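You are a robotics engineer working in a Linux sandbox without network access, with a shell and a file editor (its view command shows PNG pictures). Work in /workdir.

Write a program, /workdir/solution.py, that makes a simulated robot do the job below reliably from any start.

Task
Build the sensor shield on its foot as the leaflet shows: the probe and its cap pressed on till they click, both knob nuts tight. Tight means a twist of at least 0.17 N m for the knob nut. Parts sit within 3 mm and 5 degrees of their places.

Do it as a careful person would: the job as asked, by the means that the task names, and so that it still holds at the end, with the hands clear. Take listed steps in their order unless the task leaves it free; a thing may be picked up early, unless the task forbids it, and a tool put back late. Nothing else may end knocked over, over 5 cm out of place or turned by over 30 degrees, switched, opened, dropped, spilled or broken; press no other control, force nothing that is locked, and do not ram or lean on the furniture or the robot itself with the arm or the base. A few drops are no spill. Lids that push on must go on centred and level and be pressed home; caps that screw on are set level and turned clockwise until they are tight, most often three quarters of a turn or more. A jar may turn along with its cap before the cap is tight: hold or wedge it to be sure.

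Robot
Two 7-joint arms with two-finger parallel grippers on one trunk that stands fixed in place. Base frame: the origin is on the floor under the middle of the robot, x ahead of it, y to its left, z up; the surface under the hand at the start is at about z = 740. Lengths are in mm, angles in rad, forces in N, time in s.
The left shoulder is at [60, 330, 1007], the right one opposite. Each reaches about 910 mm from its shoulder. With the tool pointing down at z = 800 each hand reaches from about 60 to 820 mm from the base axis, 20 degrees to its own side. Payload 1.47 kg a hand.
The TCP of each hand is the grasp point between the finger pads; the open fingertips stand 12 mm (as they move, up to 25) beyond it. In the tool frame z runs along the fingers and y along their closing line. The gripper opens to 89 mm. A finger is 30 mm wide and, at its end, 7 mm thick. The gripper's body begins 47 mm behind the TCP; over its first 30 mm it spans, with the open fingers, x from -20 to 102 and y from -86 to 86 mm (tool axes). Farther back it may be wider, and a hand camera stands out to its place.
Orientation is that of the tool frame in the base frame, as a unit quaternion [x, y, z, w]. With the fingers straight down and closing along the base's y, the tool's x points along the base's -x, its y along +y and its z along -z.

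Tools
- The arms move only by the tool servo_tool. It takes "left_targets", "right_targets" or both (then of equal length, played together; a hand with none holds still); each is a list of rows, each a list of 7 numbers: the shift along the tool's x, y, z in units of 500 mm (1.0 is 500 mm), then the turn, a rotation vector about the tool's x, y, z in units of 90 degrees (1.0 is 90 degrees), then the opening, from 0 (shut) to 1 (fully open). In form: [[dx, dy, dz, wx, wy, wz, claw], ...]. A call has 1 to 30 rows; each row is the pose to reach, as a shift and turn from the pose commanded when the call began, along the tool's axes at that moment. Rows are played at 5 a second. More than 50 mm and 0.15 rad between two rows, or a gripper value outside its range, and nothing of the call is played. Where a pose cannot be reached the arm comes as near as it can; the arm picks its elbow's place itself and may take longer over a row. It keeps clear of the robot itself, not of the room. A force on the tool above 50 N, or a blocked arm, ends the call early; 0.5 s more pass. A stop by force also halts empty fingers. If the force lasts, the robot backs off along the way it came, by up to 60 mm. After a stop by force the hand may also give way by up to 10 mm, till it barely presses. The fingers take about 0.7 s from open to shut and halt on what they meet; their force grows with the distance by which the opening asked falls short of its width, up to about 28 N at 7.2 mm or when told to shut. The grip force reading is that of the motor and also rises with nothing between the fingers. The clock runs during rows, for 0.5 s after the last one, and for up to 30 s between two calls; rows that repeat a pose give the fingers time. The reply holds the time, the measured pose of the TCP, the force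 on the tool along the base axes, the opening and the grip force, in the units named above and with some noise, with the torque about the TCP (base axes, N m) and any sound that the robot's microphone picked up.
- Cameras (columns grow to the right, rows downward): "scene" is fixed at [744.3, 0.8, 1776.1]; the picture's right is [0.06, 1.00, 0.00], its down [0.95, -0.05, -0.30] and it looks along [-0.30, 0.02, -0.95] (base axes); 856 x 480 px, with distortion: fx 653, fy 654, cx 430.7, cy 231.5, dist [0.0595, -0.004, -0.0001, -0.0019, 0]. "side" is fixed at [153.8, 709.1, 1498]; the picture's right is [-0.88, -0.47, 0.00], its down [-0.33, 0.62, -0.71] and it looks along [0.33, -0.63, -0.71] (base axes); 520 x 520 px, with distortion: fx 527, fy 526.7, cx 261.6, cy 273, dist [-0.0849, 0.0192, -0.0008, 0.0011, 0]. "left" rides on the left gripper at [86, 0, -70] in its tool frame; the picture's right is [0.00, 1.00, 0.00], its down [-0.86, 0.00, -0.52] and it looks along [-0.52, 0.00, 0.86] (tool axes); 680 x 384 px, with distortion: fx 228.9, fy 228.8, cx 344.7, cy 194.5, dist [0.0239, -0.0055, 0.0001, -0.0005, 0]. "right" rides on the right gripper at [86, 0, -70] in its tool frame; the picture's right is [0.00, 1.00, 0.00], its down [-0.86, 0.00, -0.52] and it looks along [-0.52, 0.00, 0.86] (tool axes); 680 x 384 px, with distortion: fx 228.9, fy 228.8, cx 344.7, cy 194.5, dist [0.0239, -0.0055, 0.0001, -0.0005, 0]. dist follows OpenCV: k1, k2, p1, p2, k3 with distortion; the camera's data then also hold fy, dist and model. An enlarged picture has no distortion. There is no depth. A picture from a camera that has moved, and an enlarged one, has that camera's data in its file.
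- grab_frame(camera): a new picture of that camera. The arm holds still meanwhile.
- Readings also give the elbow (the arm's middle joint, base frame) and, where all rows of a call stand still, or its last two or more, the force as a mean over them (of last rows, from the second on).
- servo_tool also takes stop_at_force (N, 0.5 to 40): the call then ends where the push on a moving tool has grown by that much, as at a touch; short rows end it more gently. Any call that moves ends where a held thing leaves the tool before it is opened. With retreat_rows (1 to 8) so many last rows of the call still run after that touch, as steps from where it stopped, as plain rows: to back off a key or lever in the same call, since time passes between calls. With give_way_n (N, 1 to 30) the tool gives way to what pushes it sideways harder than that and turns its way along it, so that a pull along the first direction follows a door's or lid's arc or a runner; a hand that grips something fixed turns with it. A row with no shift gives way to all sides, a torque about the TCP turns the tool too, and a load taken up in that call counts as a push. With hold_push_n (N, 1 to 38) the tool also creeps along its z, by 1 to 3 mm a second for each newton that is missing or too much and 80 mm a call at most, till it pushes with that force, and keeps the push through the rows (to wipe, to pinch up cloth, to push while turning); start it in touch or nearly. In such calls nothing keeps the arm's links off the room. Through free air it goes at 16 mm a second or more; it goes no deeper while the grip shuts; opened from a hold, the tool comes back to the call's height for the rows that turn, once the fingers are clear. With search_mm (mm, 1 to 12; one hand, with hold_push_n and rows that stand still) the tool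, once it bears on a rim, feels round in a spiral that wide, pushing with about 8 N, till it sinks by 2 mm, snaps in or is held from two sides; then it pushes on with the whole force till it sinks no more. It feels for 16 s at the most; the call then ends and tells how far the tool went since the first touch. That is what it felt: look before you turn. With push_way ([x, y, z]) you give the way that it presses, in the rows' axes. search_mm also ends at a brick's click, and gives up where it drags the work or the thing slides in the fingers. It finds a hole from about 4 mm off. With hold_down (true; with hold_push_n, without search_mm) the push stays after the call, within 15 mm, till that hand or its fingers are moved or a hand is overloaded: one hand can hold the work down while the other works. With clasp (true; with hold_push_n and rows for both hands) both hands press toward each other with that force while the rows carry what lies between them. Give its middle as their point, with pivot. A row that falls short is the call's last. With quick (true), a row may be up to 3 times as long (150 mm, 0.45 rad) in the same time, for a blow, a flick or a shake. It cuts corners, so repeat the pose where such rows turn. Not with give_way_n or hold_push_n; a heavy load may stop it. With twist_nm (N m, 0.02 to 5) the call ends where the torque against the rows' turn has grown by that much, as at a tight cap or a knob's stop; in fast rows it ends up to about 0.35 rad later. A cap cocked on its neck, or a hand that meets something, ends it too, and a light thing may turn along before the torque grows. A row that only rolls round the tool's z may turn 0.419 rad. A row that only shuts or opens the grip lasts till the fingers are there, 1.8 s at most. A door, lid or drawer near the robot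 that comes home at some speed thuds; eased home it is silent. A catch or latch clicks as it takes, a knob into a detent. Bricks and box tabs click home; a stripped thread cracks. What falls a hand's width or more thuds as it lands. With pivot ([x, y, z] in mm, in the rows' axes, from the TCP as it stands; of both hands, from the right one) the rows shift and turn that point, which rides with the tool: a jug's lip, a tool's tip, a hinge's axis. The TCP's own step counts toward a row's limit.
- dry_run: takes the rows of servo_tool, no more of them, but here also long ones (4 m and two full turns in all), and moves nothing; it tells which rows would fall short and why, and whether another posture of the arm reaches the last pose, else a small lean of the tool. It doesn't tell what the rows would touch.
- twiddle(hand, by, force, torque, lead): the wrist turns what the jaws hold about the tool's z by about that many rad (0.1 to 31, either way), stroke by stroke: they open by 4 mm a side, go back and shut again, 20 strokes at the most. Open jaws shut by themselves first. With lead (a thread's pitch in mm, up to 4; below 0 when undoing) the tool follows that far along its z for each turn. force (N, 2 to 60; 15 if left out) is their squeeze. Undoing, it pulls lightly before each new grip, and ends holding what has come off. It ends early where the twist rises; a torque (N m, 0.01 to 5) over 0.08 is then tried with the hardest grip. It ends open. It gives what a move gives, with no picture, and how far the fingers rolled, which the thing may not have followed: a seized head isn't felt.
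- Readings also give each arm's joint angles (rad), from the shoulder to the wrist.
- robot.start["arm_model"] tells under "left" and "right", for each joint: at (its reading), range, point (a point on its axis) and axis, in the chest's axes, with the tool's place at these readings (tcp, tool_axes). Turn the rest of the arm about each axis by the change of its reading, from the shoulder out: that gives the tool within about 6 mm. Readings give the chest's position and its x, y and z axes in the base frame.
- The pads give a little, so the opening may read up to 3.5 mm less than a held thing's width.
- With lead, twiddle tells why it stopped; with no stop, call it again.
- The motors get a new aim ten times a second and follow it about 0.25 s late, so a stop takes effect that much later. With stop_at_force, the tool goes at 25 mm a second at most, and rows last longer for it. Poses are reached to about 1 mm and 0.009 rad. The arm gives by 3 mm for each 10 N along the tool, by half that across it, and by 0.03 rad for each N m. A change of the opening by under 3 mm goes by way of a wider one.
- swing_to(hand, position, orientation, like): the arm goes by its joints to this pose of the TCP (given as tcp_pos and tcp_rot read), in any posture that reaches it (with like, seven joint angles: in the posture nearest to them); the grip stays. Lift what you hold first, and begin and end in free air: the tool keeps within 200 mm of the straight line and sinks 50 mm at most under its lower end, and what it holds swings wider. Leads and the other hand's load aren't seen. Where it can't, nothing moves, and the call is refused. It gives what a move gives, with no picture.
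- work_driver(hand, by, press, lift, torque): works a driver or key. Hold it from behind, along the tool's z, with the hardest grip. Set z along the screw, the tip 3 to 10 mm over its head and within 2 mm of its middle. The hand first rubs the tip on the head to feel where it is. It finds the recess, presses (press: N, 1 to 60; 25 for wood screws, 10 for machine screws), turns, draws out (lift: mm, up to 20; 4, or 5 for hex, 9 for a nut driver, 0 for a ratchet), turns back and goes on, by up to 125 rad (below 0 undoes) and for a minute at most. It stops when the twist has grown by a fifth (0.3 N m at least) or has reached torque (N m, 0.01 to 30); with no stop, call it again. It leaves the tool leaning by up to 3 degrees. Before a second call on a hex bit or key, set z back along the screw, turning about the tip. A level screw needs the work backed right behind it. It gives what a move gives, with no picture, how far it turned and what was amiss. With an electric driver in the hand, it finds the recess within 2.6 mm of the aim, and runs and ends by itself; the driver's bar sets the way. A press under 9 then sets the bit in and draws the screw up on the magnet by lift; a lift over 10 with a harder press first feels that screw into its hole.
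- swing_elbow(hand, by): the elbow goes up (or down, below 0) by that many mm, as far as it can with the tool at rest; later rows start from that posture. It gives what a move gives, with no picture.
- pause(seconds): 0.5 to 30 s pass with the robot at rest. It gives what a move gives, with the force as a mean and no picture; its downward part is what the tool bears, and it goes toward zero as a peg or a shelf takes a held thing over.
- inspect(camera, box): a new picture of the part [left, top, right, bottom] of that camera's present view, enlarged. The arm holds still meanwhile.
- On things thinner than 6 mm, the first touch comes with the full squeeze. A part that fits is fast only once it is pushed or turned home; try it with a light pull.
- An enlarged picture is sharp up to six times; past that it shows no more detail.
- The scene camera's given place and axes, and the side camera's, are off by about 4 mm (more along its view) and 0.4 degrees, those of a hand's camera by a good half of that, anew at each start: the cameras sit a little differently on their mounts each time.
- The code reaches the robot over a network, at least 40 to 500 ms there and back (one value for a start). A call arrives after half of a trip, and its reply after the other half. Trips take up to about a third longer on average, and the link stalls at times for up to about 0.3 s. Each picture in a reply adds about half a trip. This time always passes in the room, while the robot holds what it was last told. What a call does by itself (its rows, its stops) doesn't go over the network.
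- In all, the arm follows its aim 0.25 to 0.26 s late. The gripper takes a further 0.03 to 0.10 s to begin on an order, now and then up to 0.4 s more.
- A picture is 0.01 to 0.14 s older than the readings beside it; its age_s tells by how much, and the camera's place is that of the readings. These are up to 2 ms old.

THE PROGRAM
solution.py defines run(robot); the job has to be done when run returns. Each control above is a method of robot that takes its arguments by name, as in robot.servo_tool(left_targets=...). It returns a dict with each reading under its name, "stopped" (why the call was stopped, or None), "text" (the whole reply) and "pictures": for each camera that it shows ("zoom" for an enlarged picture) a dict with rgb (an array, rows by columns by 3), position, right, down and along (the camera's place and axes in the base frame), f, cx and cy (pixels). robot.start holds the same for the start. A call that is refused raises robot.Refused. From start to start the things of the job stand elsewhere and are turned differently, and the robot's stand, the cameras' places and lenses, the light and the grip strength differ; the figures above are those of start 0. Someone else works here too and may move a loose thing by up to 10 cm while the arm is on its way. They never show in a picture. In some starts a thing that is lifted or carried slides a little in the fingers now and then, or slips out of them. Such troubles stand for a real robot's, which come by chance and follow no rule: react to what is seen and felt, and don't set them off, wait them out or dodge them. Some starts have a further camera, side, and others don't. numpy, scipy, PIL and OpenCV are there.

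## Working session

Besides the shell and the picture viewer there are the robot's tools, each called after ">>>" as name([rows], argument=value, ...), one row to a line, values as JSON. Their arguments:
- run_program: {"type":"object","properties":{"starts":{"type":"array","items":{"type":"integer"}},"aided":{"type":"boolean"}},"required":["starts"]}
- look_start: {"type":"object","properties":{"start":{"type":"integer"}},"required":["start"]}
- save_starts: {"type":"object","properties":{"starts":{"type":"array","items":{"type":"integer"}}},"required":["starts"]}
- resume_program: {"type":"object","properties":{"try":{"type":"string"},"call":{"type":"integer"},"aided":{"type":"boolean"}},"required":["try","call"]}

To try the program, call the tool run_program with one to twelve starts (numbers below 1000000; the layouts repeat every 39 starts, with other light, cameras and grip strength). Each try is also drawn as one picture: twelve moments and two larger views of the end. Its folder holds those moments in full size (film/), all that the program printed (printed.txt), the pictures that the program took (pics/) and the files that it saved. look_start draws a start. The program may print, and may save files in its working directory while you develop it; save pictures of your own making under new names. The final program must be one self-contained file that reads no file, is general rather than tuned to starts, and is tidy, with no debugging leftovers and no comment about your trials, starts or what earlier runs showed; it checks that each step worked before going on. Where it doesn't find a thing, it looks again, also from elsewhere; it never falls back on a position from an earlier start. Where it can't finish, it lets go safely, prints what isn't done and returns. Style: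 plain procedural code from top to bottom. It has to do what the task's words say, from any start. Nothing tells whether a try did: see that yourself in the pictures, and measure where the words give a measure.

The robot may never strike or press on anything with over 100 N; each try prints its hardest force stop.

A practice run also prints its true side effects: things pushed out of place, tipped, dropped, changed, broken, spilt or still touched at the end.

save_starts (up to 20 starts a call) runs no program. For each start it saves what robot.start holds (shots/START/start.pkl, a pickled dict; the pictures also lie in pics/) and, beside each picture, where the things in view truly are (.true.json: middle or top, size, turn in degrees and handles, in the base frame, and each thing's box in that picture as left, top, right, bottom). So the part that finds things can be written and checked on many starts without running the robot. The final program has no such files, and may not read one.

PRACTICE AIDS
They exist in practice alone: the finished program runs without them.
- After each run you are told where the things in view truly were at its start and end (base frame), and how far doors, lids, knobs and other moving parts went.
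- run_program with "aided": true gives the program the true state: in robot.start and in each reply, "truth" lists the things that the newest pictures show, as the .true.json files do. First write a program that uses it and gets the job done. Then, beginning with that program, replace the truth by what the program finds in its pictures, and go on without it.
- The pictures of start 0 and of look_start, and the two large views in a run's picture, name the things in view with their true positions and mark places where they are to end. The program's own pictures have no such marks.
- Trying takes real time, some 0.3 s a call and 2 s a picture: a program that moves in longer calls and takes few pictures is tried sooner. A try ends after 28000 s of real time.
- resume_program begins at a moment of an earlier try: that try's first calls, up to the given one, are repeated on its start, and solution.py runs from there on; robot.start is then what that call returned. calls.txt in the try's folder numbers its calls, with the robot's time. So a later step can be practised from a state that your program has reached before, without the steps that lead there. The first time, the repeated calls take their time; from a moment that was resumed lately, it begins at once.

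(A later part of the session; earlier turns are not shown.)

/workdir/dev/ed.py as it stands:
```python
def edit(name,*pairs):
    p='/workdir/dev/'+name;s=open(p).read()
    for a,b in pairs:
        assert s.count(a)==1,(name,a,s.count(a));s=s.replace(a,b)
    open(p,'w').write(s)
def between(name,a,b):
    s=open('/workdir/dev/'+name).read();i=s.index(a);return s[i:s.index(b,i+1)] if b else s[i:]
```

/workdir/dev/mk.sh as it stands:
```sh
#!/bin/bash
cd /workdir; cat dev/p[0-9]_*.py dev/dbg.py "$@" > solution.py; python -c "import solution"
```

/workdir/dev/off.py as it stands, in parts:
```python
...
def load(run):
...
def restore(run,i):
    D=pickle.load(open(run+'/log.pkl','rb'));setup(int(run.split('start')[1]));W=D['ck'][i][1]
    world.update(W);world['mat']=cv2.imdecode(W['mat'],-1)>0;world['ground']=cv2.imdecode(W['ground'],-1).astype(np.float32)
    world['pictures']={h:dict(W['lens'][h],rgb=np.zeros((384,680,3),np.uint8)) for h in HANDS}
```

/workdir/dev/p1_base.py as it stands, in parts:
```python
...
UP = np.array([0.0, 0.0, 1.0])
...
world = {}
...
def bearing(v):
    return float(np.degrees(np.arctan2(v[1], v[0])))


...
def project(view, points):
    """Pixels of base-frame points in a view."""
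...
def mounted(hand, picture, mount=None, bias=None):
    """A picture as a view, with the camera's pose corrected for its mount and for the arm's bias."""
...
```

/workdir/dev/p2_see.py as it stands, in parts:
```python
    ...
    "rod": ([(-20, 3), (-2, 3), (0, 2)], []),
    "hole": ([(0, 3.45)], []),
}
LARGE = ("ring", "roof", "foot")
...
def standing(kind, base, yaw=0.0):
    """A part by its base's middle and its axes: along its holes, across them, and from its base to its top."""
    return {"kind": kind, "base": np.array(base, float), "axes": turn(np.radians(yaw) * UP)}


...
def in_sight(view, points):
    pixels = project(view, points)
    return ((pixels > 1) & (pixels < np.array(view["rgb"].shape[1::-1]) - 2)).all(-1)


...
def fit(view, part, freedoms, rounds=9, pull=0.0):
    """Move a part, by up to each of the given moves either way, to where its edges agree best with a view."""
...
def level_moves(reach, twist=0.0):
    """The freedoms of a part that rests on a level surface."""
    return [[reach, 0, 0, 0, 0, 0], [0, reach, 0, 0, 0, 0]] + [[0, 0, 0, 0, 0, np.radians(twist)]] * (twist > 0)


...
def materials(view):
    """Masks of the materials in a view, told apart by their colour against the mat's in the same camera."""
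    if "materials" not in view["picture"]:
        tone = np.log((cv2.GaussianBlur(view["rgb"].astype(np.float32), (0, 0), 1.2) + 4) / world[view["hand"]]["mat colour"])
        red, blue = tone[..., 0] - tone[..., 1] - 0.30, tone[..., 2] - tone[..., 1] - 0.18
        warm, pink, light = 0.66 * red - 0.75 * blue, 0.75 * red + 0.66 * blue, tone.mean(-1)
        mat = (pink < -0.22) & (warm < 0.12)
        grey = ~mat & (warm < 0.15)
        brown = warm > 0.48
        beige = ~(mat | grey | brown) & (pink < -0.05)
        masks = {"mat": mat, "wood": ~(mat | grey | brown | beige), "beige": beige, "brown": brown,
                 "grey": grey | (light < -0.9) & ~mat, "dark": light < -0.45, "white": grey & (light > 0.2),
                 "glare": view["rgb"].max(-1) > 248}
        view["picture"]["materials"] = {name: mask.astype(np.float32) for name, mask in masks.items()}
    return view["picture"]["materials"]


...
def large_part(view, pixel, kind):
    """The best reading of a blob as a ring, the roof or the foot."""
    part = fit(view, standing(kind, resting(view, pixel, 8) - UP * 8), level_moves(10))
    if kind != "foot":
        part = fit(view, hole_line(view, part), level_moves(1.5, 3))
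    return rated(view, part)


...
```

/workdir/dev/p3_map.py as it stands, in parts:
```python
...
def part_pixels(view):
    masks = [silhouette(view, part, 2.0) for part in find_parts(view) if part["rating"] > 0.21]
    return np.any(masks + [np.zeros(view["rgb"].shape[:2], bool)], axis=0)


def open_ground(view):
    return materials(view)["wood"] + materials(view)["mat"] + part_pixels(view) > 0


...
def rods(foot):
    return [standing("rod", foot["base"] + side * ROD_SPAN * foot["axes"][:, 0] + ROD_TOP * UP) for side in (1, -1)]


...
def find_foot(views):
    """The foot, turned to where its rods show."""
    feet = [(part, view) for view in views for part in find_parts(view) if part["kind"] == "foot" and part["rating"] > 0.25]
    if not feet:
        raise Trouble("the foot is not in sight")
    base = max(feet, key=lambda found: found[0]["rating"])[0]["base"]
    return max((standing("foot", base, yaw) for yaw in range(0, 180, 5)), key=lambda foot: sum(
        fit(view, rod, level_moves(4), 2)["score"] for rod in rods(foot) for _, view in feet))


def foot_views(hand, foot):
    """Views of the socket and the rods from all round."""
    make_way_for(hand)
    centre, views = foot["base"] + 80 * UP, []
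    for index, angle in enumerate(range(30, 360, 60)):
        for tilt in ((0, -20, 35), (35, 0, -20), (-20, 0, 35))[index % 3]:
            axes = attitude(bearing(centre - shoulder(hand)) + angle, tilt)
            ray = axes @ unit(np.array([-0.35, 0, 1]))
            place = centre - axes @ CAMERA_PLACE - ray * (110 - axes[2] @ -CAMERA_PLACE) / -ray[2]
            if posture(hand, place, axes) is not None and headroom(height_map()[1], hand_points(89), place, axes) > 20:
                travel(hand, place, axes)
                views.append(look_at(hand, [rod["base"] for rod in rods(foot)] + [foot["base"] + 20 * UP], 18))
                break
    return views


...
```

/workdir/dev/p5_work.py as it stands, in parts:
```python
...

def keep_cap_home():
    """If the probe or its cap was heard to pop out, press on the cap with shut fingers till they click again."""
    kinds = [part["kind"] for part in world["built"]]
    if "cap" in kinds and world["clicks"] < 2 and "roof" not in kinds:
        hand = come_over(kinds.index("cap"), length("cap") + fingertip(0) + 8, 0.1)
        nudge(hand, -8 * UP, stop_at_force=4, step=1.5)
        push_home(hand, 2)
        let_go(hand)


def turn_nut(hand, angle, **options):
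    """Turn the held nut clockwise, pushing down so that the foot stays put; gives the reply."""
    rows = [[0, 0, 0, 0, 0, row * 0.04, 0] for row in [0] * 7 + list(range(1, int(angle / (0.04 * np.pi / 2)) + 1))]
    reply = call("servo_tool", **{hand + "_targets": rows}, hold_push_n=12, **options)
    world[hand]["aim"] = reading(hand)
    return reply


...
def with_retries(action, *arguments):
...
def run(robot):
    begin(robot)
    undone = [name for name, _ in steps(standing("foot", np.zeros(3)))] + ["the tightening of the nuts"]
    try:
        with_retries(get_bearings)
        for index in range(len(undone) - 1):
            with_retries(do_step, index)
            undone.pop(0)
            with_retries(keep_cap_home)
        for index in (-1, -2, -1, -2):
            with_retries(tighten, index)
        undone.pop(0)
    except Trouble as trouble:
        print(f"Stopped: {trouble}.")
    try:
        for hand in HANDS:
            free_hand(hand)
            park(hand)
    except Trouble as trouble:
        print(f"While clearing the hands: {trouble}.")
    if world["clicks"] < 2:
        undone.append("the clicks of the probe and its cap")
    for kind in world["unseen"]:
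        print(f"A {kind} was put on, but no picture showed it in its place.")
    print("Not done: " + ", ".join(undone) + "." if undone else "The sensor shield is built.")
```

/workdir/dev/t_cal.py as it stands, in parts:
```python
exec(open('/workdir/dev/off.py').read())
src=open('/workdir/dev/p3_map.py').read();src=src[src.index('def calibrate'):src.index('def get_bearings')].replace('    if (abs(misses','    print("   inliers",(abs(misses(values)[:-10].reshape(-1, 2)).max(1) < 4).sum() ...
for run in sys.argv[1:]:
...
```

```bash
cd /workdir; cat > /tmp/e2.py <<'EOF'
exec(open('/workdir/dev/ed.py').read())
edit('p2_see.py',
('''        beige = ~(mat | grey | brown) & (pink < -0.05)
''','''        table = (abs(warm - 0.35) < 0.1) & (pink > -0.09)
        beige = ~(mat | grey | brown) & (pink < (np.median(pink[table]) if table.mean() > 0.1 else -0.02) - 0.035)
'''),
('''    "hole": ([(0, 3.45)], []),
''','''    "stem": ([(-100, 3), (-2, 3), (0, 2)], []),
    "hole": ([(0, 3.45)], []),
'''))
edit('p3_map.py',
('''    return materials(view)["wood"] + materials(view)["mat"] + part_pixels(view) > 0
''','''    return sum(materials(view)[name] for name in ("wood", "beige", "mat")) + part_pixels(view) > 0
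'''))
edit('p5_work.py',
(between('p5_work.py','def keep_cap_home','def turn_nut'),''),
('''            with_retries(keep_cap_home)
''',''))
EOF
python /tmp/e2.py; cat > dev/t18.py <<'EOF'
# yaw of the foot from the survey: tips vs stems
exec(open('/workdir/dev/off.py').read())
seen=set()
for run in sorted(glob.glob('runs/01[6-9]_*'))[::-1]:
    s=run.split('start')[1]
    if s in seen: continue
    try: V=load(run);restore(run,0)
    except Exception as e: continue
    seen.add(s);sv=[v for v in V if v['tag']=='overview'][:6];sv=[mounted(v['hand'],v['picture'],np.zeros(6),np.zeros(3)) for v in sv]
    foot=world['built'][0];yaw0=bearing(foot['axes'][:,0])%180
    feet=[]
    for v in sv:
        if in_sight(v,foot['base'][None])[0]:
            p=large_part(v,project(v,foot['base']+8*UP),'foot')
            if p['rating']>.25: feet.append((p,v))
    base=max(feet,key=lambda f:f[0]['rating'])[0]['base'];out=[]
    for kind in('rod','stem'):
      for own in (0,1):
        Y=np.arange(0,180,5);S=np.array([sum(fit(v,dict(r,kind=kind),level_moves(4 if not own else 2.5),2)['score'] for p,v in feet for r in rods(standing('foot',p['base'] if own else base,y))) for y in Y])
        d=abs((Y-yaw0+90)%180-90);out.append(f"{kind}{own} {Y[S.argmax()]:3d} {S[d<8].max():.2f}/{S[d>15].max():.2f}")
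    print(s,f'{yaw0:.0f}',len(feet),' | '.join(out))
EOF
time python dev/t18.py
```

```text
9 90 2 rod0  85 0.96/0.75 | rod1  95 0.96/0.71 | stem0  95 2.10/1.43 | stem1  90 2.11/1.40
8 90 2 rod0  85 0.94/0.75 | rod1  95 0.95/0.63 | stem0  85 2.02/1.45 | stem1  85 2.02/1.32
7 90 2 rod0  95 0.95/0.77 | rod1  85 0.95/0.76 | stem0  85 2.10/1.49 | stem1  85 2.11/1.48
5 90 2 rod0  90 0.92/0.61 | rod1  85 0.92/0.46 | stem0  95 2.07/1.48 | stem1  85 2.07/1.42
25 90 2 rod0  95 0.93/0.77 | rod1  90 0.93/0.88 | stem0  85 2.05/1.49 | stem1  85 2.05/1.38
23 90 2 rod0  95 1.00/0.85 | rod1  95 1.00/0.73 | stem0  85 2.16/1.55 | stem1  85 2.17/1.55
22 90 2 rod0  85 0.91/0.79 | rod1  95 0.90/0.65 | stem0  85 1.89/1.35 | stem1  90 1.88/1.32
20 90 2 rod0  95 1.05/0.48 | rod1  90 1.06/0.46 | stem0  95 2.06/1.38 | stem1  95 2.06/1.29
19 90 2 rod0  90 0.91/0.83 | rod1  90 0.91/0.81 | stem0  90 1.92/1.30 | stem1  95 1.92/1.24
15 90 2 rod0  90 0.91/0.82 | rod1  90 0.91/0.78 | stem0  90 2.02/1.45 | stem1  85 2.02/1.32
13 90 2 rod0  85 0.85/0.81 | rod1  95 0.86/0.71 | stem0  85 2.03/1.46 | stem1  95 2.02/1.45
12 90 2 rod0  85 0.99/0.83 | rod1  90 1.00/0.79 | stem0  85 2.10/1.48 | stem1  90 2.10/1.38
6 90 2 rod0  90 0.95/0.76 | rod1  90 0.96/0.61 | stem0  90 2.10/1.52 | stem1  90 2.11/1.40
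37 90 2 rod0  90 0.94/0.67 | rod1  90 0.94/0.49 | stem0  85 2.00/1.47 | stem1  85 2.01/1.35
24 90 2 rod0  90 0.88/0.71 | rod1  90 0.89/0.78 | stem0  90 2.04/1.51 | stem1  95 2.05/1.45
2 90 2 rod0  85 0.94/0.65 | rod1  95 0.94/0.68 | stem0  95 2.06/1.42 | stem1  85 2.06/1.40
18 90 2 rod0  95 1.16/0.67 | rod1  95 1.16/0.68 | stem0  85 2.36/1.76 | stem1  85 2.35/1.49
17 90 2 rod0  85 1.00/0.84 | rod1  95 1.00/0.76 | stem0  85 2.14/1.51 | stem1  85 2.13/1.48
16 90 2 rod0  95 0.94/0.75 | rod1  95 0.93/0.64 | stem0  90 1.98/1.39 | stem1  95 1.98/1.29
11 90 2 rod0  95 1.14/0.80 | rod1  95 1.15/0.73 | stem0  90 2.25/1.61 | stem1  85 2.25/1.51
10 90 2 rod0  85 1.15/0.75 | rod1  90 1.15/0.65 | stem0  85 2.39/1.79 | stem1  90 2.39/1.56
1 90 2 rod0  95 0.93/0.81 | rod1  90 0.94/0.81 | stem0  85 2.14/1.58 | stem1  85 2.14/1.49
4 90 2 rod0  90 0.98/0.63 | rod1  85 0.98/0.69 | stem0  85 2.06/1.48 | stem1  85 2.07/1.41
3 90 2 rod0  90 0.93/0.55 | rod1  90 0.93/0.66 | stem0  85 2.06/1.45 | stem1  90 2.07/1.40
14 90 2 rod0  90 0.93/0.72 | rod1  55 0.94/0.99 | stem0  90 1.98/1.43 | stem1  85 1.99/1.37
real	0m37.280s
user	0m36.582s
sys	0m0.513s
```

```bash
cd /workdir; cat > /tmp/e3.py <<'EOF'
exec(open('/workdir/dev/ed.py').read())
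edit('p3_map.py',
(between('p3_map.py','    base = max(feet, key','def foot_views'),
'''    yaw = max(range(0, 180, 5), key=lambda yaw: sum(fit(view, dict(rod, kind="stem"), level_moves(2.5), 2)["score"]
                                                    for foot, view in feet for rod in rods(standing("foot", foot["base"], yaw))))
    return standing("foot", max(feet, key=lambda found: found[0]["rating"])[0]["base"], yaw)


'''))
EOF
python /tmp/e3.py; dev/mk.sh
```

```text
(no output)
```

>>> run_program(starts=[26,27,28,29,30,31,32,35,38,8,9,12], aided=true)

```text
start 26: the program ran to its end; ended at 1453 s after 875 calls; force stops 0; side effects: none; picture: runs/020_start26/film.png
truly, at the start (base frame, mm): shield spacer middle [686.0, 103.0, 759.0], turned 161.0 degrees; shield spacer middle [462.0, 74.0, 759.0], turned 178.0 degrees; louvre ring middle [485.0, 185.0, 763.0], turned -90.0 degrees; shield spacer middle [557.0, -363.0, 759.0], turned 164.0 degrees; shield spacer middle [695.0, 62.0, 759.0], turned -3.0 degrees; louvre ring middle [485.0, 335.0, 763.0], turned -90.0 degrees; shield spacer middle [678.0, -5.0, 759.0], turned 73.0 degrees; shield spacer middle [389.0, 47.0, 748.0], turned -83.0 degrees; louvre ring middle [635.0, 185.0, 763.0], turned -90.0 degrees; shield spacer middle [385.0, -307.0, 748.0], turned -25.0 degrees; shield spacer middle [372.0, -152.0, 746.0], turned -91.0 degrees; louvre ring middle [635.0, 335.0, 763.0], turned -90.0 degrees; shield spacer middle [590.0, -396.0, 748.0], turned 172.0 degrees; shield spacer middle [484.0, -123.0, 759.0], turned -127.0 degrees; shield roof middle [630.0, -150.0, 764.0], turned -90.0 degrees; temperature probe middle [377.0, -61.0, 764.0], turned 148.0 degrees
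truly, at the end (base frame, mm): shield spacer middle [580.0, -17.0, 793.0], turned 167.0 degrees; shield spacer middle [581.0, 57.0, 849.0], turned -159.0 degrees; louvre ring middle [581.0, 21.0, 783.0], turned -90.0 degrees; shield spacer middle [581.0, 57.0, 793.0], turned -139.0 degrees; shield spacer middle [581.0, 57.0, 812.0], turned 50.0 degrees; louvre ring middle [581.0, 20.0, 838.0], turned -90.0 degrees; shield spacer middle [581.0, 57.0, 775.0], turned 103.0 degrees; shield spacer middle [580.0, 57.0, 830.0], turned -157.0 degrees; louvre ring middle [580.0, 21.0, 802.0], turned -90.0 degrees; shield spacer middle [581.0, -17.0, 812.0], turned 7.0 degrees; shield spacer middle [581.0, -16.0, 830.0], turned 19.0 degrees; louvre ring middle [580.0, 20.0, 820.0], turned -91.0 degrees; shield spacer middle [580.0, -16.0, 849.0], turned 163.0 degrees; shield spacer middle [581.0, -16.0, 775.0], turned -91.0 degrees; shield roof middle [580.0, 21.0, 858.0], turned -91.0 degrees; temperature probe middle [581.0, 20.0, 791.0], turned 106.0 degrees
Trying the probe again: the right hand did not get to [616.  21. 925.].
Trying a spacer of level 3 again: the left hand did not get to [581.  56. 918.].
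Trying a spacer of level 5 again: the left hand was stopped on its way.
Trying a spacer of level 5 again: the spacer does not go over the rod.
The sensor shield is built.

start 27: the program ran to its end; ended at 1264 s after 691 calls; force stops 0; side effects: none; picture: runs/020_start27/film.png
truly, at the start (base frame, mm): shield spacer middle [224.0, 104.0, 748.0], turned -123.0 degrees; shield spacer middle [306.0, -438.0, 746.0], turned 3.0 degrees; louvre ring middle [318.0, 119.0, 763.0], turned -76.0 degrees; shield spacer middle [584.0, -321.0, 748.0], turned 116.0 degrees; shield spacer middle [466.0, -419.0, 759.0], turned 123.0 degrees; louvre ring middle [335.0, 285.0, 763.0], turned -90.0 degrees; shield spacer middle [338.0, -416.0, 759.0], turned -30.0 degrees; shield spacer middle [227.0, -166.0, 748.0], turned 112.0 degrees; louvre ring middle [485.0, 135.0, 763.0], turned -90.0 degrees; shield spacer middle [431.0, -450.0, 748.0], turned 96.0 degrees; shield spacer middle [334.0, -58.0, 759.0], turned 61.0 degrees; louvre ring middle [485.0, 285.0, 763.0], turned -90.0 degrees; shield spacer middle [367.0, -201.0, 759.0], turned 62.0 degrees; shield spacer middle [256.0, -244.0, 759.0], turned 15.0 degrees; shield roof middle [480.0, -200.0, 764.0], turned -90.0 degrees; temperature probe middle [558.0, -1.0, 775.0], turned -87.0 degrees
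truly, at the end (base frame, mm): shield spacer middle [430.0, -65.0, 775.0], turned 174.0 degrees; shield spacer middle [430.0, -65.0, 849.0], turned 65.0 degrees; louvre ring middle [431.0, -27.0, 783.0], turned -91.0 degrees; shield spacer middle [431.0, 9.0, 849.0], turned -156.0 degrees; shield spacer middle [432.0, 8.0, 793.0], turned -143.0 degrees; louvre ring middle [431.0, -29.0, 820.0], turned -91.0 degrees; shield spacer middle [430.0, -66.0, 793.0], turned -21.0 degrees; shield spacer middle [430.0, -65.0, 812.0], turned 32.0 degrees; louvre ring middle [430.0, -29.0, 802.0], turned -91.0 degrees; shield spacer middle [431.0, -65.0, 830.0], turned 66.0 degrees; shield spacer middle [431.0, 9.0, 775.0], turned 43.0 degrees; louvre ring middle [430.0, -29.0, 838.0], turned -91.0 degrees; shield spacer middle [431.0, 9.0, 812.0], turned 110.0 degrees; shield spacer middle [431.0, 8.0, 830.0], turned 65.0 degrees; shield roof middle [431.0, -28.0, 858.0], turned -91.0 degrees; temperature probe middle [431.0, -28.0, 791.0], turned -102.0 degrees
Trying the cap again: the cap is not between the fingers.
The sensor shield is built.

start 28: the program ran to its end; ended at 1244 s after 735 calls; force stops 0; side effects: none; picture: runs/020_start28/film.png
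truly, at the start (base frame, mm): shield spacer middle [632.0, 123.0, 759.0], turned 170.0 degrees; shield spacer middle [659.0, -88.0, 759.0], turned -24.0 degrees; louvre ring middle [435.0, 285.0, 763.0], turned -90.0 degrees; shield spacer middle [367.0, -66.0, 759.0], turned 33.0 degrees; shield spacer middle [459.0, 204.0, 759.0], turned -141.0 degrees; louvre ring middle [435.0, 435.0, 763.0], turned -90.0 degrees; shield spacer middle [332.0, -155.0, 748.0], turned -145.0 degrees; shield spacer middle [478.0, 26.0, 759.0], turned -72.0 degrees; louvre ring middle [585.0, 285.0, 763.0], turned -90.0 degrees; shield spacer middle [443.0, 103.0, 759.0], turned -91.0 degrees; shield spacer middle [487.0, -36.0, 759.0], turned -110.0 degrees; louvre ring middle [585.0, 435.0, 763.0], turned -90.0 degrees; shield spacer middle [334.0, -217.0, 748.0], turned -135.0 degrees; shield spacer middle [374.0, -289.0, 748.0], turned -112.0 degrees; shield roof middle [580.0, -50.0, 764.0], turned -90.0 degrees; temperature probe middle [331.0, 330.0, 764.0], turned 91.0 degrees
truly, at the end (base frame, mm): shield spacer middle [530.0, 85.0, 812.0], turned -178.0 degrees; shield spacer middle [529.0, 158.0, 849.0], turned -20.0 degrees; louvre ring middle [528.0, 120.0, 838.0], turned -89.0 degrees; shield spacer middle [530.0, 85.0, 793.0], turned 86.0 degrees; shield spacer middle [529.0, 158.0, 812.0], turned -164.0 degrees; louvre ring middle [530.0, 120.0, 820.0], turned -90.0 degrees; shield spacer middle [529.0, 85.0, 830.0], turned -159.0 degrees; shield spacer middle [528.0, 157.0, 793.0], turned -44.0 degrees; louvre ring middle [530.0, 120.0, 783.0], turned -89.0 degrees; shield spacer middle [530.0, 84.0, 775.0], turned -43.0 degrees; shield spacer middle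 [528.0, 158.0, 775.0], turned -54.0 degrees; louvre ring middle [529.0, 121.0, 802.0], turned -90.0 degrees; shield spacer middle [529.0, 157.0, 830.0], turned -130.0 degrees; shield spacer middle [530.0, 85.0, 849.0], turned -111.0 degrees; shield roof middle [529.0, 121.0, 858.0], turned -89.0 degrees; temperature probe middle [529.0, 121.0, 791.0], turned 121.0 degrees
The sensor shield is built.

start 29: the program ran to its end; ended at 1578 s after 657 calls; force stops 0; side effects: none; picture: runs/020_start29/film.png
truly, at the start (base frame, mm): shield spacer middle [542.0, -416.0, 759.0], turned 89.0 degrees; shield spacer middle [383.0, -267.0, 748.0], turned 86.0 degrees; louvre ring middle [485.0, 135.0, 763.0], turned -90.0 degrees; shield spacer middle [374.0, -319.0, 748.0], turned -76.0 degrees; shield spacer middle [382.0, 97.0, 748.0], turned 144.0 degrees; louvre ring middle [485.0, 285.0, 763.0], turned -90.0 degrees; shield spacer middle [573.0, -438.0, 746.0], turned 4.0 degrees; shield spacer middle [680.0, -81.0, 759.0], turned 104.0 degrees; louvre ring middle [636.0, 123.0, 763.0], turned 162.0 degrees; shield spacer middle [644.0, -337.0, 759.0], turned 1.0 degrees; shield spacer middle [681.0, -15.0, 759.0], turned 91.0 degrees; louvre ring middle [635.0, 285.0, 763.0], turned -90.0 degrees; shield spacer middle [385.0, -192.0, 748.0], turned 50.0 degrees; shield spacer middle [579.0, -120.0, 759.0], turned -6.0 degrees; shield roof middle [630.0, -200.0, 764.0], turned -90.0 degrees; temperature probe middle [714.0, -27.0, 775.0], turned 107.0 degrees
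truly, at the end (base frame, mm): shield spacer middle [580.0, -66.0, 775.0], turned 111.0 degrees; shield spacer middle [581.0, -66.0, 812.0], turned 126.0 degrees; louvre ring middle [580.0, -30.0, 783.0], turned -90.0 degrees; shield spacer middle [581.0, 8.0, 830.0], turned -26.0 degrees; shield spacer middle [580.0, -66.0, 830.0], turned 150.0 degrees; louvre ring middle [581.0, -30.0, 838.0], turned -91.0 degrees; shield spacer middle [580.0, -66.0, 849.0], turned 22.0 degrees; shield spacer middle [581.0, 7.0, 775.0], turned 129.0 degrees; louvre ring middle [581.0, -28.0, 820.0], turned 89.0 degrees; shield spacer middle [581.0, 7.0, 793.0], turned -13.0 degrees; shield spacer middle [581.0, -67.0, 793.0], turned 77.0 degrees; louvre ring middle [581.0, -30.0, 802.0], turned -90.0 degrees; shield spacer middle [581.0, 8.0, 849.0], turned 112.0 degrees; shield spacer middle [582.0, 8.0, 812.0], turned -12.0 degrees; shield roof middle [581.0, -28.0, 858.0], turned -91.0 degrees; temperature probe middle [581.0, -29.0, 791.0], turned -135.0 degrees
Trying a spacer of level 2 again: the spacer is not between the fingers.
The sensor shield is built.

start 30: the program ran to its end; ended at 1489 s after 781 calls; force stops 0; side effects: none; picture: runs/020_start30/film.png
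truly, at the start (base frame, mm): shield spacer middle [539.0, -17.0, 759.0], turned 125.0 degrees; shield spacer middle [389.0, -76.0, 746.0], turned 81.0 degrees; louvre ring middle [485.0, 285.0, 763.0], turned -90.0 degrees; shield spacer middle [443.0, 199.0, 759.0], turned -60.0 degrees; shield spacer middle [458.0, -273.0, 759.0], turned -24.0 degrees; louvre ring middle [485.0, 435.0, 763.0], turned -90.0 degrees; shield spacer middle [381.0, -220.0, 748.0], turned -107.0 degrees; shield spacer middle [742.0, -239.0, 746.0], turned 112.0 degrees; louvre ring middle [635.0, 285.0, 763.0], turned -90.0 degrees; shield spacer middle [728.0, -94.0, 746.0], turned 87.0 degrees; shield spacer middle [390.0, 109.0, 748.0], turned -177.0 degrees; louvre ring middle [635.0, 435.0, 763.0], turned -90.0 degrees; shield spacer middle [380.0, -169.0, 748.0], turned 136.0 degrees; shield spacer middle [611.0, -273.0, 759.0], turned 125.0 degrees; shield roof middle [630.0, -50.0, 764.0], turned -90.0 degrees; temperature probe middle [490.0, 61.0, 775.0], turned 104.0 degrees
truly, at the end (base frame, mm): shield spacer middle [580.0, 83.0, 775.0], turned -178.0 degrees; shield spacer middle [581.0, 84.0, 830.0], turned 99.0 degrees; louvre ring middle [581.0, 119.0, 820.0], turned -90.0 degrees; shield spacer middle [581.0, 157.0, 775.0], turned -79.0 degrees; shield spacer middle [581.0, 157.0, 812.0], turned -10.0 degrees; louvre ring middle [581.0, 121.0, 838.0], turned -91.0 degrees; shield spacer middle [581.0, 157.0, 793.0], turned -45.0 degrees; shield spacer middle [581.0, 84.0, 849.0], turned 111.0 degrees; louvre ring middle [581.0, 121.0, 802.0], turned -90.0 degrees; shield spacer middle [581.0, 157.0, 849.0], turned -8.0 degrees; shield spacer middle [582.0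, 157.0, 830.0], turned -173.0 degrees; louvre ring middle [581.0, 120.0, 783.0], turned -90.0 degrees; shield spacer middle [581.0, 84.0, 793.0], turned -175.0 degrees; shield spacer middle [581.0, 83.0, 812.0], turned 113.0 degrees; shield roof middle [580.0, 121.0, 858.0], turned -91.0 degrees; temperature probe middle [581.0, 120.0, 791.0], turned 59.0 degrees
Trying a knob nut again: the right hand did not get to [429.  54. 792.].
The sensor shield is built.

start 31: the program ran to its end; ended at 1238 s after 671 calls; force stops 0; side effects: none; picture: runs/020_start31/film.png
truly, at the start (base frame, mm): shield spacer middle [381.0, 71.0, 748.0], turned 129.0 degrees; shield spacer middle [705.0, -15.0, 759.0], turned -42.0 degrees; louvre ring middle [485.0, 185.0, 763.0], turned -90.0 degrees; shield spacer middle [618.0, 100.0, 759.0], turned 10.0 degrees; shield spacer middle [558.0, -390.0, 748.0], turned -110.0 degrees; louvre ring middle [485.0, 335.0, 763.0], turned -90.0 degrees; shield spacer middle [415.0, 77.0, 759.0], turned -79.0 degrees; shield spacer middle [412.0, -180.0, 759.0], turned -167.0 degrees; louvre ring middle [635.0, 185.0, 763.0], turned -90.0 degrees; shield spacer middle [383.0, -283.0, 748.0], turned -48.0 degrees; shield spacer middle [381.0, -16.0, 746.0], turned -97.0 degrees; louvre ring middle [635.0, 335.0, 763.0], turned -90.0 degrees; shield spacer middle [378.0, -70.0, 748.0], turned -141.0 degrees; shield spacer middle [498.0, -68.0, 759.0], turned -8.0 degrees; shield roof middle [630.0, -150.0, 764.0], turned -90.0 degrees; temperature probe middle [540.0, -94.0, 775.0], turned -84.0 degrees
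truly, at the end (base frame, mm): shield spacer middle [581.0, 57.0, 830.0], turned 135.0 degrees; shield spacer middle [581.0, -15.0, 830.0], turned 7.0 degrees; louvre ring middle [581.0, 21.0, 783.0], turned -90.0 degrees; shield spacer middle [580.0, 58.0, 775.0], turned -14.0 degrees; shield spacer middle [580.0, -15.0, 849.0], turned -111.0 degrees; louvre ring middle [581.0, 21.0, 838.0], turned -91.0 degrees; shield spacer middle [581.0, 57.0, 793.0], turned -142.0 degrees; shield spacer middle [580.0, 58.0, 812.0], turned -123.0 degrees; louvre ring middle [580.0, 20.0, 820.0], turned -90.0 degrees; shield spacer middle [581.0, -16.0, 812.0], turned -5.0 degrees; shield spacer middle [580.0, 58.0, 849.0], turned -127.0 degrees; louvre ring middle [580.0, 20.0, 802.0], turned -90.0 degrees; shield spacer middle [581.0, -16.0, 793.0], turned 154.0 degrees; shield spacer middle [580.0, -16.0, 775.0], turned 2.0 degrees; shield roof middle [580.0, 22.0, 858.0], turned -90.0 degrees; temperature probe middle [581.0, 21.0, 791.0], turned -100.0 degrees
The sensor shield is built.

start 32: the program ran to its end; ended at 1236 s after 689 calls; force stops 0; side effects: none; picture: runs/020_start32/film.png
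truly, at the start (base frame, mm): shield spacer middle [612.0, 187.0, 759.0], turned 151.0 degrees; shield spacer middle [382.0, -291.0, 748.0], turned 50.0 degrees; louvre ring middle [435.0, 285.0, 763.0], turned -90.0 degrees; shield spacer middle [620.0, 55.0, 759.0], turned -118.0 degrees; shield spacer middle [331.0, 139.0, 748.0], turned -52.0 degrees; louvre ring middle [435.0, 435.0, 763.0], turned -90.0 degrees; shield spacer middle [342.0, -281.0, 748.0], turned 99.0 degrees; shield spacer middle [703.0, -113.0, 748.0], turned -140.0 degrees; louvre ring middle [585.0, 285.0, 763.0], turned -90.0 degrees; shield spacer middle [702.0, -145.0, 748.0], turned -14.0 degrees; shield spacer middle [339.0, -72.0, 748.0], turned -168.0 degrees; louvre ring middle [585.0, 435.0, 763.0], turned -90.0 degrees; shield spacer middle [329.0, 101.0, 748.0], turned -103.0 degrees; shield spacer middle [438.0, 67.0, 759.0], turned -119.0 degrees; shield roof middle [580.0, -50.0, 764.0], turned -90.0 degrees; temperature probe middle [341.0, -17.0, 764.0], turned -137.0 degrees
truly, at the end (base frame, mm): shield spacer middle [530.0, 85.0, 793.0], turned 154.0 degrees; shield spacer middle [530.0, 85.0, 849.0], turned 52.0 degrees; louvre ring middle [530.0, 122.0, 802.0], turned -90.0 degrees; shield spacer middle [529.0, 158.0, 775.0], turned -117.0 degrees; shield spacer middle [529.0, 159.0, 830.0], turned -60.0 degrees; louvre ring middle [530.0, 121.0, 820.0], turned -90.0 degrees; shield spacer middle [530.0, 159.0, 849.0], turned 141.0 degrees; shield spacer middle [530.0, 85.0, 775.0], turned -124.0 degrees; louvre ring middle [530.0, 121.0, 838.0], turned -90.0 degrees; shield spacer middle [530.0, 158.0, 812.0], turned 38.0 degrees; shield spacer middle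 [530.0, 85.0, 830.0], turned -86.0 degrees; louvre ring middle [531.0, 121.0, 783.0], turned -90.0 degrees; shield spacer middle [530.0, 85.0, 812.0], turned -43.0 degrees; shield spacer middle [530.0, 159.0, 793.0], turned -91.0 degrees; shield roof middle [530.0, 123.0, 858.0], turned -90.0 degrees; temperature probe middle [530.0, 122.0, 791.0], turned 148.0 degrees
The sensor shield is built.

start 35: the program ran to its end; ended at 3716 s after 1652 calls; force stops 0; side effects: none; picture: runs/020_start35/film.png
truly, at the start (base frame, mm): shield spacer middle [436.0, 44.0, 759.0], turned -173.0 degrees; shield spacer middle [643.0, 24.0, 759.0], turned -74.0 degrees; louvre ring middle [435.0, 235.0, 763.0], turned -90.0 degrees; shield spacer middle [415.0, -324.0, 759.0], turned 120.0 degrees; shield spacer middle [574.0, -320.0, 759.0], turned 12.0 degrees; louvre ring middle [435.0, 385.0, 763.0], turned -90.0 degrees; shield spacer middle [342.0, -164.0, 748.0], turned -125.0 degrees; shield spacer middle [339.0, 33.0, 748.0], turned 22.0 degrees; louvre ring middle [585.0, 235.0, 763.0], turned -90.0 degrees; shield spacer middle [339.0, -210.0, 748.0], turned 22.0 degrees; shield spacer middle [440.0, 89.0, 759.0], turned 178.0 degrees; louvre ring middle [585.0, 385.0, 763.0], turned -90.0 degrees; shield spacer middle [340.0, -62.0, 746.0], turned 92.0 degrees; shield spacer middle [483.0, -345.0, 748.0], turned 30.0 degrees; shield roof middle [569.0, -77.0, 764.0], turned -174.0 degrees; temperature probe middle [447.0, 13.0, 775.0], turned -6.0 degrees
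truly, at the end (base frame, mm): shield spacer middle [530.0, 109.0, 775.0], turned -177.0 degrees; shield spacer middle [531.0, 108.0, 793.0], turned -106.0 degrees; louvre ring middle [531.0, 72.0, 783.0], turned -90.0 degrees; shield spacer middle [531.0, 34.0, 793.0], turned -165.0 degrees; shield spacer middle [530.0, 35.0, 830.0], turned 10.0 degrees; louvre ring middle [530.0, 71.0, 838.0], turned -90.0 degrees; shield spacer middle [531.0, 108.0, 849.0], turned -44.0 degrees; shield spacer middle [530.0, 108.0, 812.0], turned -68.0 degrees; louvre ring middle [530.0, 71.0, 820.0], turned -90.0 degrees; shield spacer middle [530.0, 34.0, 812.0], turned 112.0 degrees; shield spacer middle [530.0, 34.0, 775.0], turned 173.0 degrees; louvre ring middle [530.0, 70.0, 802.0], turned -90.0 degrees; shield spacer middle [530.0, 35.0, 849.0], turned 172.0 degrees; shield spacer middle [530.0, 108.0, 830.0], turned 36.0 degrees; shield roof middle [530.0, 72.0, 858.0], turned -91.0 degrees; temperature probe middle [530.0, 71.0, 791.0], turned -20.0 degrees
Trying a knob nut again: the nut is not between the fingers.
Trying again: no nut is found that a hand can take.
Trying again: no nut is found that a hand can take.
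Stopped: no nut is found that a hand can take.
Not done: a knob nut, the tightening of the nuts.

start 38: the program ran to its end; ended at 1273 s after 685 calls; force stops 0; side effects: none; picture: runs/020_start38/film.png
truly, at the start (base frame, mm): shield spacer middle [423.0, 130.0, 759.0], turned 149.0 degrees; shield spacer middle [446.0, 71.0, 759.0], turned 48.0 degrees; louvre ring middle [435.0, 235.0, 763.0], turned -90.0 degrees; shield spacer middle [359.0, 142.0, 759.0], turned 133.0 degrees; shield spacer middle [655.0, -14.0, 759.0], turned -144.0 degrees; louvre ring middle [435.0, 385.0, 763.0], turned -90.0 degrees; shield spacer middle [471.0, -120.0, 759.0], turned -173.0 degrees; shield spacer middle [546.0, -345.0, 748.0], turned -69.0 degrees; louvre ring middle [585.0, 235.0, 763.0], turned -90.0 degrees; shield spacer middle [441.0, -5.0, 759.0], turned -82.0 degrees; shield spacer middle [648.0, 29.0, 759.0], turned 120.0 degrees; louvre ring middle [585.0, 385.0, 763.0], turned -90.0 degrees; shield spacer middle [393.0, -354.0, 748.0], turned -9.0 degrees; shield spacer middle [696.0, -215.0, 748.0], turned 52.0 degrees; shield roof middle [580.0, -100.0, 764.0], turned -90.0 degrees; temperature probe middle [338.0, 28.0, 764.0], turned 90.0 degrees
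truly, at the end (base frame, mm): shield spacer middle [530.0, 36.0, 830.0], turned 150.0 degrees; shield spacer middle [531.0, 109.0, 830.0], turned 51.0 degrees; louvre ring middle [530.0, 73.0, 783.0], turned -91.0 degrees; shield spacer middle [531.0, 108.0, 793.0], turned 130.0 degrees; shield spacer middle [531.0, 109.0, 775.0], turned -132.0 degrees; louvre ring middle [530.0, 71.0, 838.0], turned -91.0 degrees; shield spacer middle [530.0, 36.0, 812.0], turned -164.0 degrees; shield spacer middle [530.0, 36.0, 849.0], turned -100.0 degrees; louvre ring middle [530.0, 73.0, 820.0], turned -91.0 degrees; shield spacer middle [530.0, 35.0, 775.0], turned -90.0 degrees; shield spacer middle [530.0, 109.0, 812.0], turned 131.0 degrees; louvre ring middle [529.0, 71.0, 802.0], turned -91.0 degrees; shield spacer middle [531.0, 109.0, 849.0], turned -45.0 degrees; shield spacer middle [530.0, 35.0, 793.0], turned 115.0 degrees; shield roof middle [531.0, 73.0, 858.0], turned -91.0 degrees; temperature probe middle [530.0, 72.0, 791.0], turned 29.0 degrees
Trying a spacer of level 1 again: the spacer is not between the fingers.
The sensor shield is built.

start 8: the program ran to its end; ended at 1601 s after 799 calls; force stops 0; side effects: none; picture: runs/020_start8/film.png
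truly, at the start (base frame, mm): shield spacer middle [335.0, 135.0, 746.0], turned -75.0 degrees; shield spacer middle [450.0, 36.0, 759.0], turned 180.0 degrees; louvre ring middle [398.0, 224.0, 763.0], turned 97.0 degrees; shield spacer middle [498.0, 222.0, 759.0], turned 24.0 degrees; shield spacer middle [623.0, 31.0, 759.0], turned 174.0 degrees; louvre ring middle [435.0, 385.0, 763.0], turned -90.0 degrees; shield spacer middle [324.0, -76.0, 748.0], turned 16.0 degrees; shield spacer middle [614.0, 129.0, 759.0], turned 119.0 degrees; louvre ring middle [585.0, 235.0, 763.0], turned -90.0 degrees; shield spacer middle [684.0, -167.0, 748.0], turned 46.0 degrees; shield spacer middle [435.0, -339.0, 748.0], turned -94.0 degrees; louvre ring middle [585.0, 385.0, 763.0], turned -90.0 degrees; shield spacer middle [467.0, -149.0, 759.0], turned -5.0 degrees; shield spacer middle [683.0, -276.0, 748.0], turned -19.0 degrees; shield roof middle [574.0, -76.0, 764.0], turned -177.0 degrees; temperature probe middle [481.0, -60.0, 775.0], turned 170.0 degrees
truly, at the end (base frame, mm): shield spacer middle [530.0, 36.0, 849.0], turned 83.0 degrees; shield spacer middle [530.0, 36.0, 793.0], turned 119.0 degrees; louvre ring middle [531.0, 73.0, 783.0], turned 89.0 degrees; shield spacer middle [530.0, 35.0, 775.0], turned 25.0 degrees; shield spacer middle [531.0, 109.0, 775.0], turned 165.0 degrees; louvre ring middle [531.0, 71.0, 820.0], turned -91.0 degrees; shield spacer middle [531.0, 109.0, 793.0], turned -48.0 degrees; shield spacer middle [532.0, 109.0, 812.0], turned 127.0 degrees; louvre ring middle [531.0, 73.0, 838.0], turned -91.0 degrees; shield spacer middle [531.0, 109.0, 830.0], turned 101.0 degrees; shield spacer middle [531.0, 36.0,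 830.0], turned -95.0 degrees; louvre ring middle [530.0, 72.0, 802.0], turned -91.0 degrees; shield spacer middle [531.0, 35.0, 812.0], turned 51.0 degrees; shield spacer middle [532.0, 109.0, 849.0], turned -85.0 degrees; shield roof middle [532.0, 72.0, 858.0], turned 89.0 degrees; temperature probe middle [531.0, 72.0, 791.0], turned 154.0 degrees
Trying ring 3 again: the left hand was stopped on its way up.
Trying a spacer of level 4 again: the spacer does not go over the rod.
The sensor shield is built.

start 9: the program ran to its end; ended at 1345 s after 660 calls; force stops 0; side effects: none; picture: runs/020_start9/film.png
truly, at the start (base frame, mm): shield spacer middle [328.0, -308.0, 748.0], turned 120.0 degrees; shield spacer middle [659.0, 9.0, 759.0], turned 106.0 degrees; louvre ring middle [435.0, 135.0, 763.0], turned -90.0 degrees; shield spacer middle [688.0, -292.0, 748.0], turned 180.0 degrees; shield spacer middle [663.0, -154.0, 759.0], turned -55.0 degrees; louvre ring middle [435.0, 285.0, 763.0], turned -90.0 degrees; shield spacer middle [337.0, 27.0, 748.0], turned 41.0 degrees; shield spacer middle [481.0, -200.0, 759.0], turned 75.0 degrees; louvre ring middle [585.0, 135.0, 763.0], turned -90.0 degrees; shield spacer middle [328.0, -116.0, 748.0], turned 124.0 degrees; shield spacer middle [364.0, -185.0, 759.0], turned 64.0 degrees; louvre ring middle [585.0, 285.0, 763.0], turned -90.0 degrees; shield spacer middle [680.0, -338.0, 748.0], turned -6.0 degrees; shield spacer middle [459.0, -422.0, 759.0], turned 67.0 degrees; shield roof middle [580.0, -200.0, 764.0], turned -90.0 degrees; temperature probe middle [332.0, 195.0, 764.0], turned -79.0 degrees
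truly, at the end (base frame, mm): shield spacer middle [531.0, -66.0, 812.0], turned 171.0 degrees; shield spacer middle [532.0, 8.0, 812.0], turned 77.0 degrees; louvre ring middle [531.0, -30.0, 783.0], turned -90.0 degrees; shield spacer middle [531.0, 8.0, 849.0], turned 178.0 degrees; shield spacer middle [532.0, 8.0, 830.0], turned 17.0 degrees; louvre ring middle [531.0, -29.0, 838.0], turned -90.0 degrees; shield spacer middle [531.0, -65.0, 830.0], turned 134.0 degrees; shield spacer middle [531.0, 7.0, 775.0], turned 116.0 degrees; louvre ring middle [531.0, -28.0, 802.0], turned -91.0 degrees; shield spacer middle [531.0, -65.0, 793.0], turned 57.0 degrees; shield spacer middle [531.0, -66.0, 775.0], turned 38.0 degrees; louvre ring middle [530.0, -29.0, 820.0], turned -91.0 degrees; shield spacer middle [531.0, -65.0, 849.0], turned -83.0 degrees; shield spacer middle [532.0, 8.0, 793.0], turned 120.0 degrees; shield roof middle [531.0, -28.0, 858.0], turned -91.0 degrees; temperature probe middle [531.0, -29.0, 791.0], turned -139.0 degrees
The sensor shield is built.

start 12: the program ran to its end; ended at 1343 s after 726 calls; force stops 0; side effects: none; picture: runs/020_start12/film.png
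truly, at the start (base frame, mm): shield spacer middle [434.0, -46.0, 759.0], turned -176.0 degrees; shield spacer middle [360.0, 125.0, 759.0], turned -54.0 degrees; louvre ring middle [385.0, 235.0, 763.0], turned -90.0 degrees; shield spacer middle [278.0, -221.0, 748.0], turned 75.0 degrees; shield spacer middle [280.0, 26.0, 746.0], turned -91.0 degrees; louvre ring middle [385.0, 385.0, 763.0], turned -90.0 degrees; shield spacer middle [628.0, -168.0, 748.0], turned -14.0 degrees; shield spacer middle [395.0, 108.0, 759.0], turned 43.0 degrees; louvre ring middle [535.0, 235.0, 763.0], turned -90.0 degrees; shield spacer middle [275.0, -156.0, 748.0], turned -68.0 degrees; shield spacer middle [604.0, -319.0, 759.0], turned -105.0 degrees; louvre ring middle [535.0, 385.0, 763.0], turned -90.0 degrees; shield spacer middle [379.0, -341.0, 746.0], turned -7.0 degrees; shield spacer middle [277.0, -20.0, 746.0], turned -98.0 degrees; shield roof middle [530.0, -100.0, 764.0], turned -90.0 degrees; temperature probe middle [368.0, -116.0, 775.0], turned 177.0 degrees
truly, at the end (base frame, mm): shield spacer middle [469.0, 108.0, 775.0], turned -140.0 degrees; shield spacer middle [469.0, 109.0, 849.0], turned -14.0 degrees; louvre ring middle [475.0, 73.0, 783.0], turned -80.0 degrees; shield spacer middle [482.0, 36.0, 793.0], turned 129.0 degrees; shield spacer middle [481.0, 36.0, 812.0], turned 25.0 degrees; louvre ring middle [475.0, 72.0, 838.0], turned -80.0 degrees; shield spacer middle [481.0, 36.0, 830.0], turned 31.0 degrees; shield spacer middle [482.0, 36.0, 775.0], turned 11.0 degrees; louvre ring middle [475.0, 71.0, 802.0], turned -80.0 degrees; shield spacer middle [469.0, 108.0, 793.0], turned -118.0 degrees; shield spacer middle [469.0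, 109.0, 830.0], turned -97.0 degrees; louvre ring middle [475.0, 73.0, 820.0], turned -80.0 degrees; shield spacer middle [481.0, 36.0, 849.0], turned 17.0 degrees; shield spacer middle [469.0, 108.0, 812.0], turned -178.0 degrees; shield roof middle [475.0, 73.0, 858.0], turned -81.0 degrees; temperature probe middle [475.0, 72.0, 791.0], turned 157.0 degrees
Trying a knob nut again: the right hand did not get to [ 469. -175.  793.].
Trying a knob nut again: the nut does not run down.
Trying again: no nut is found that a hand can take.
Trying again: no nut is found that a hand can take.
Stopped: no nut is found that a hand can take.
Not done: a knob nut, the tightening of the nuts.
```

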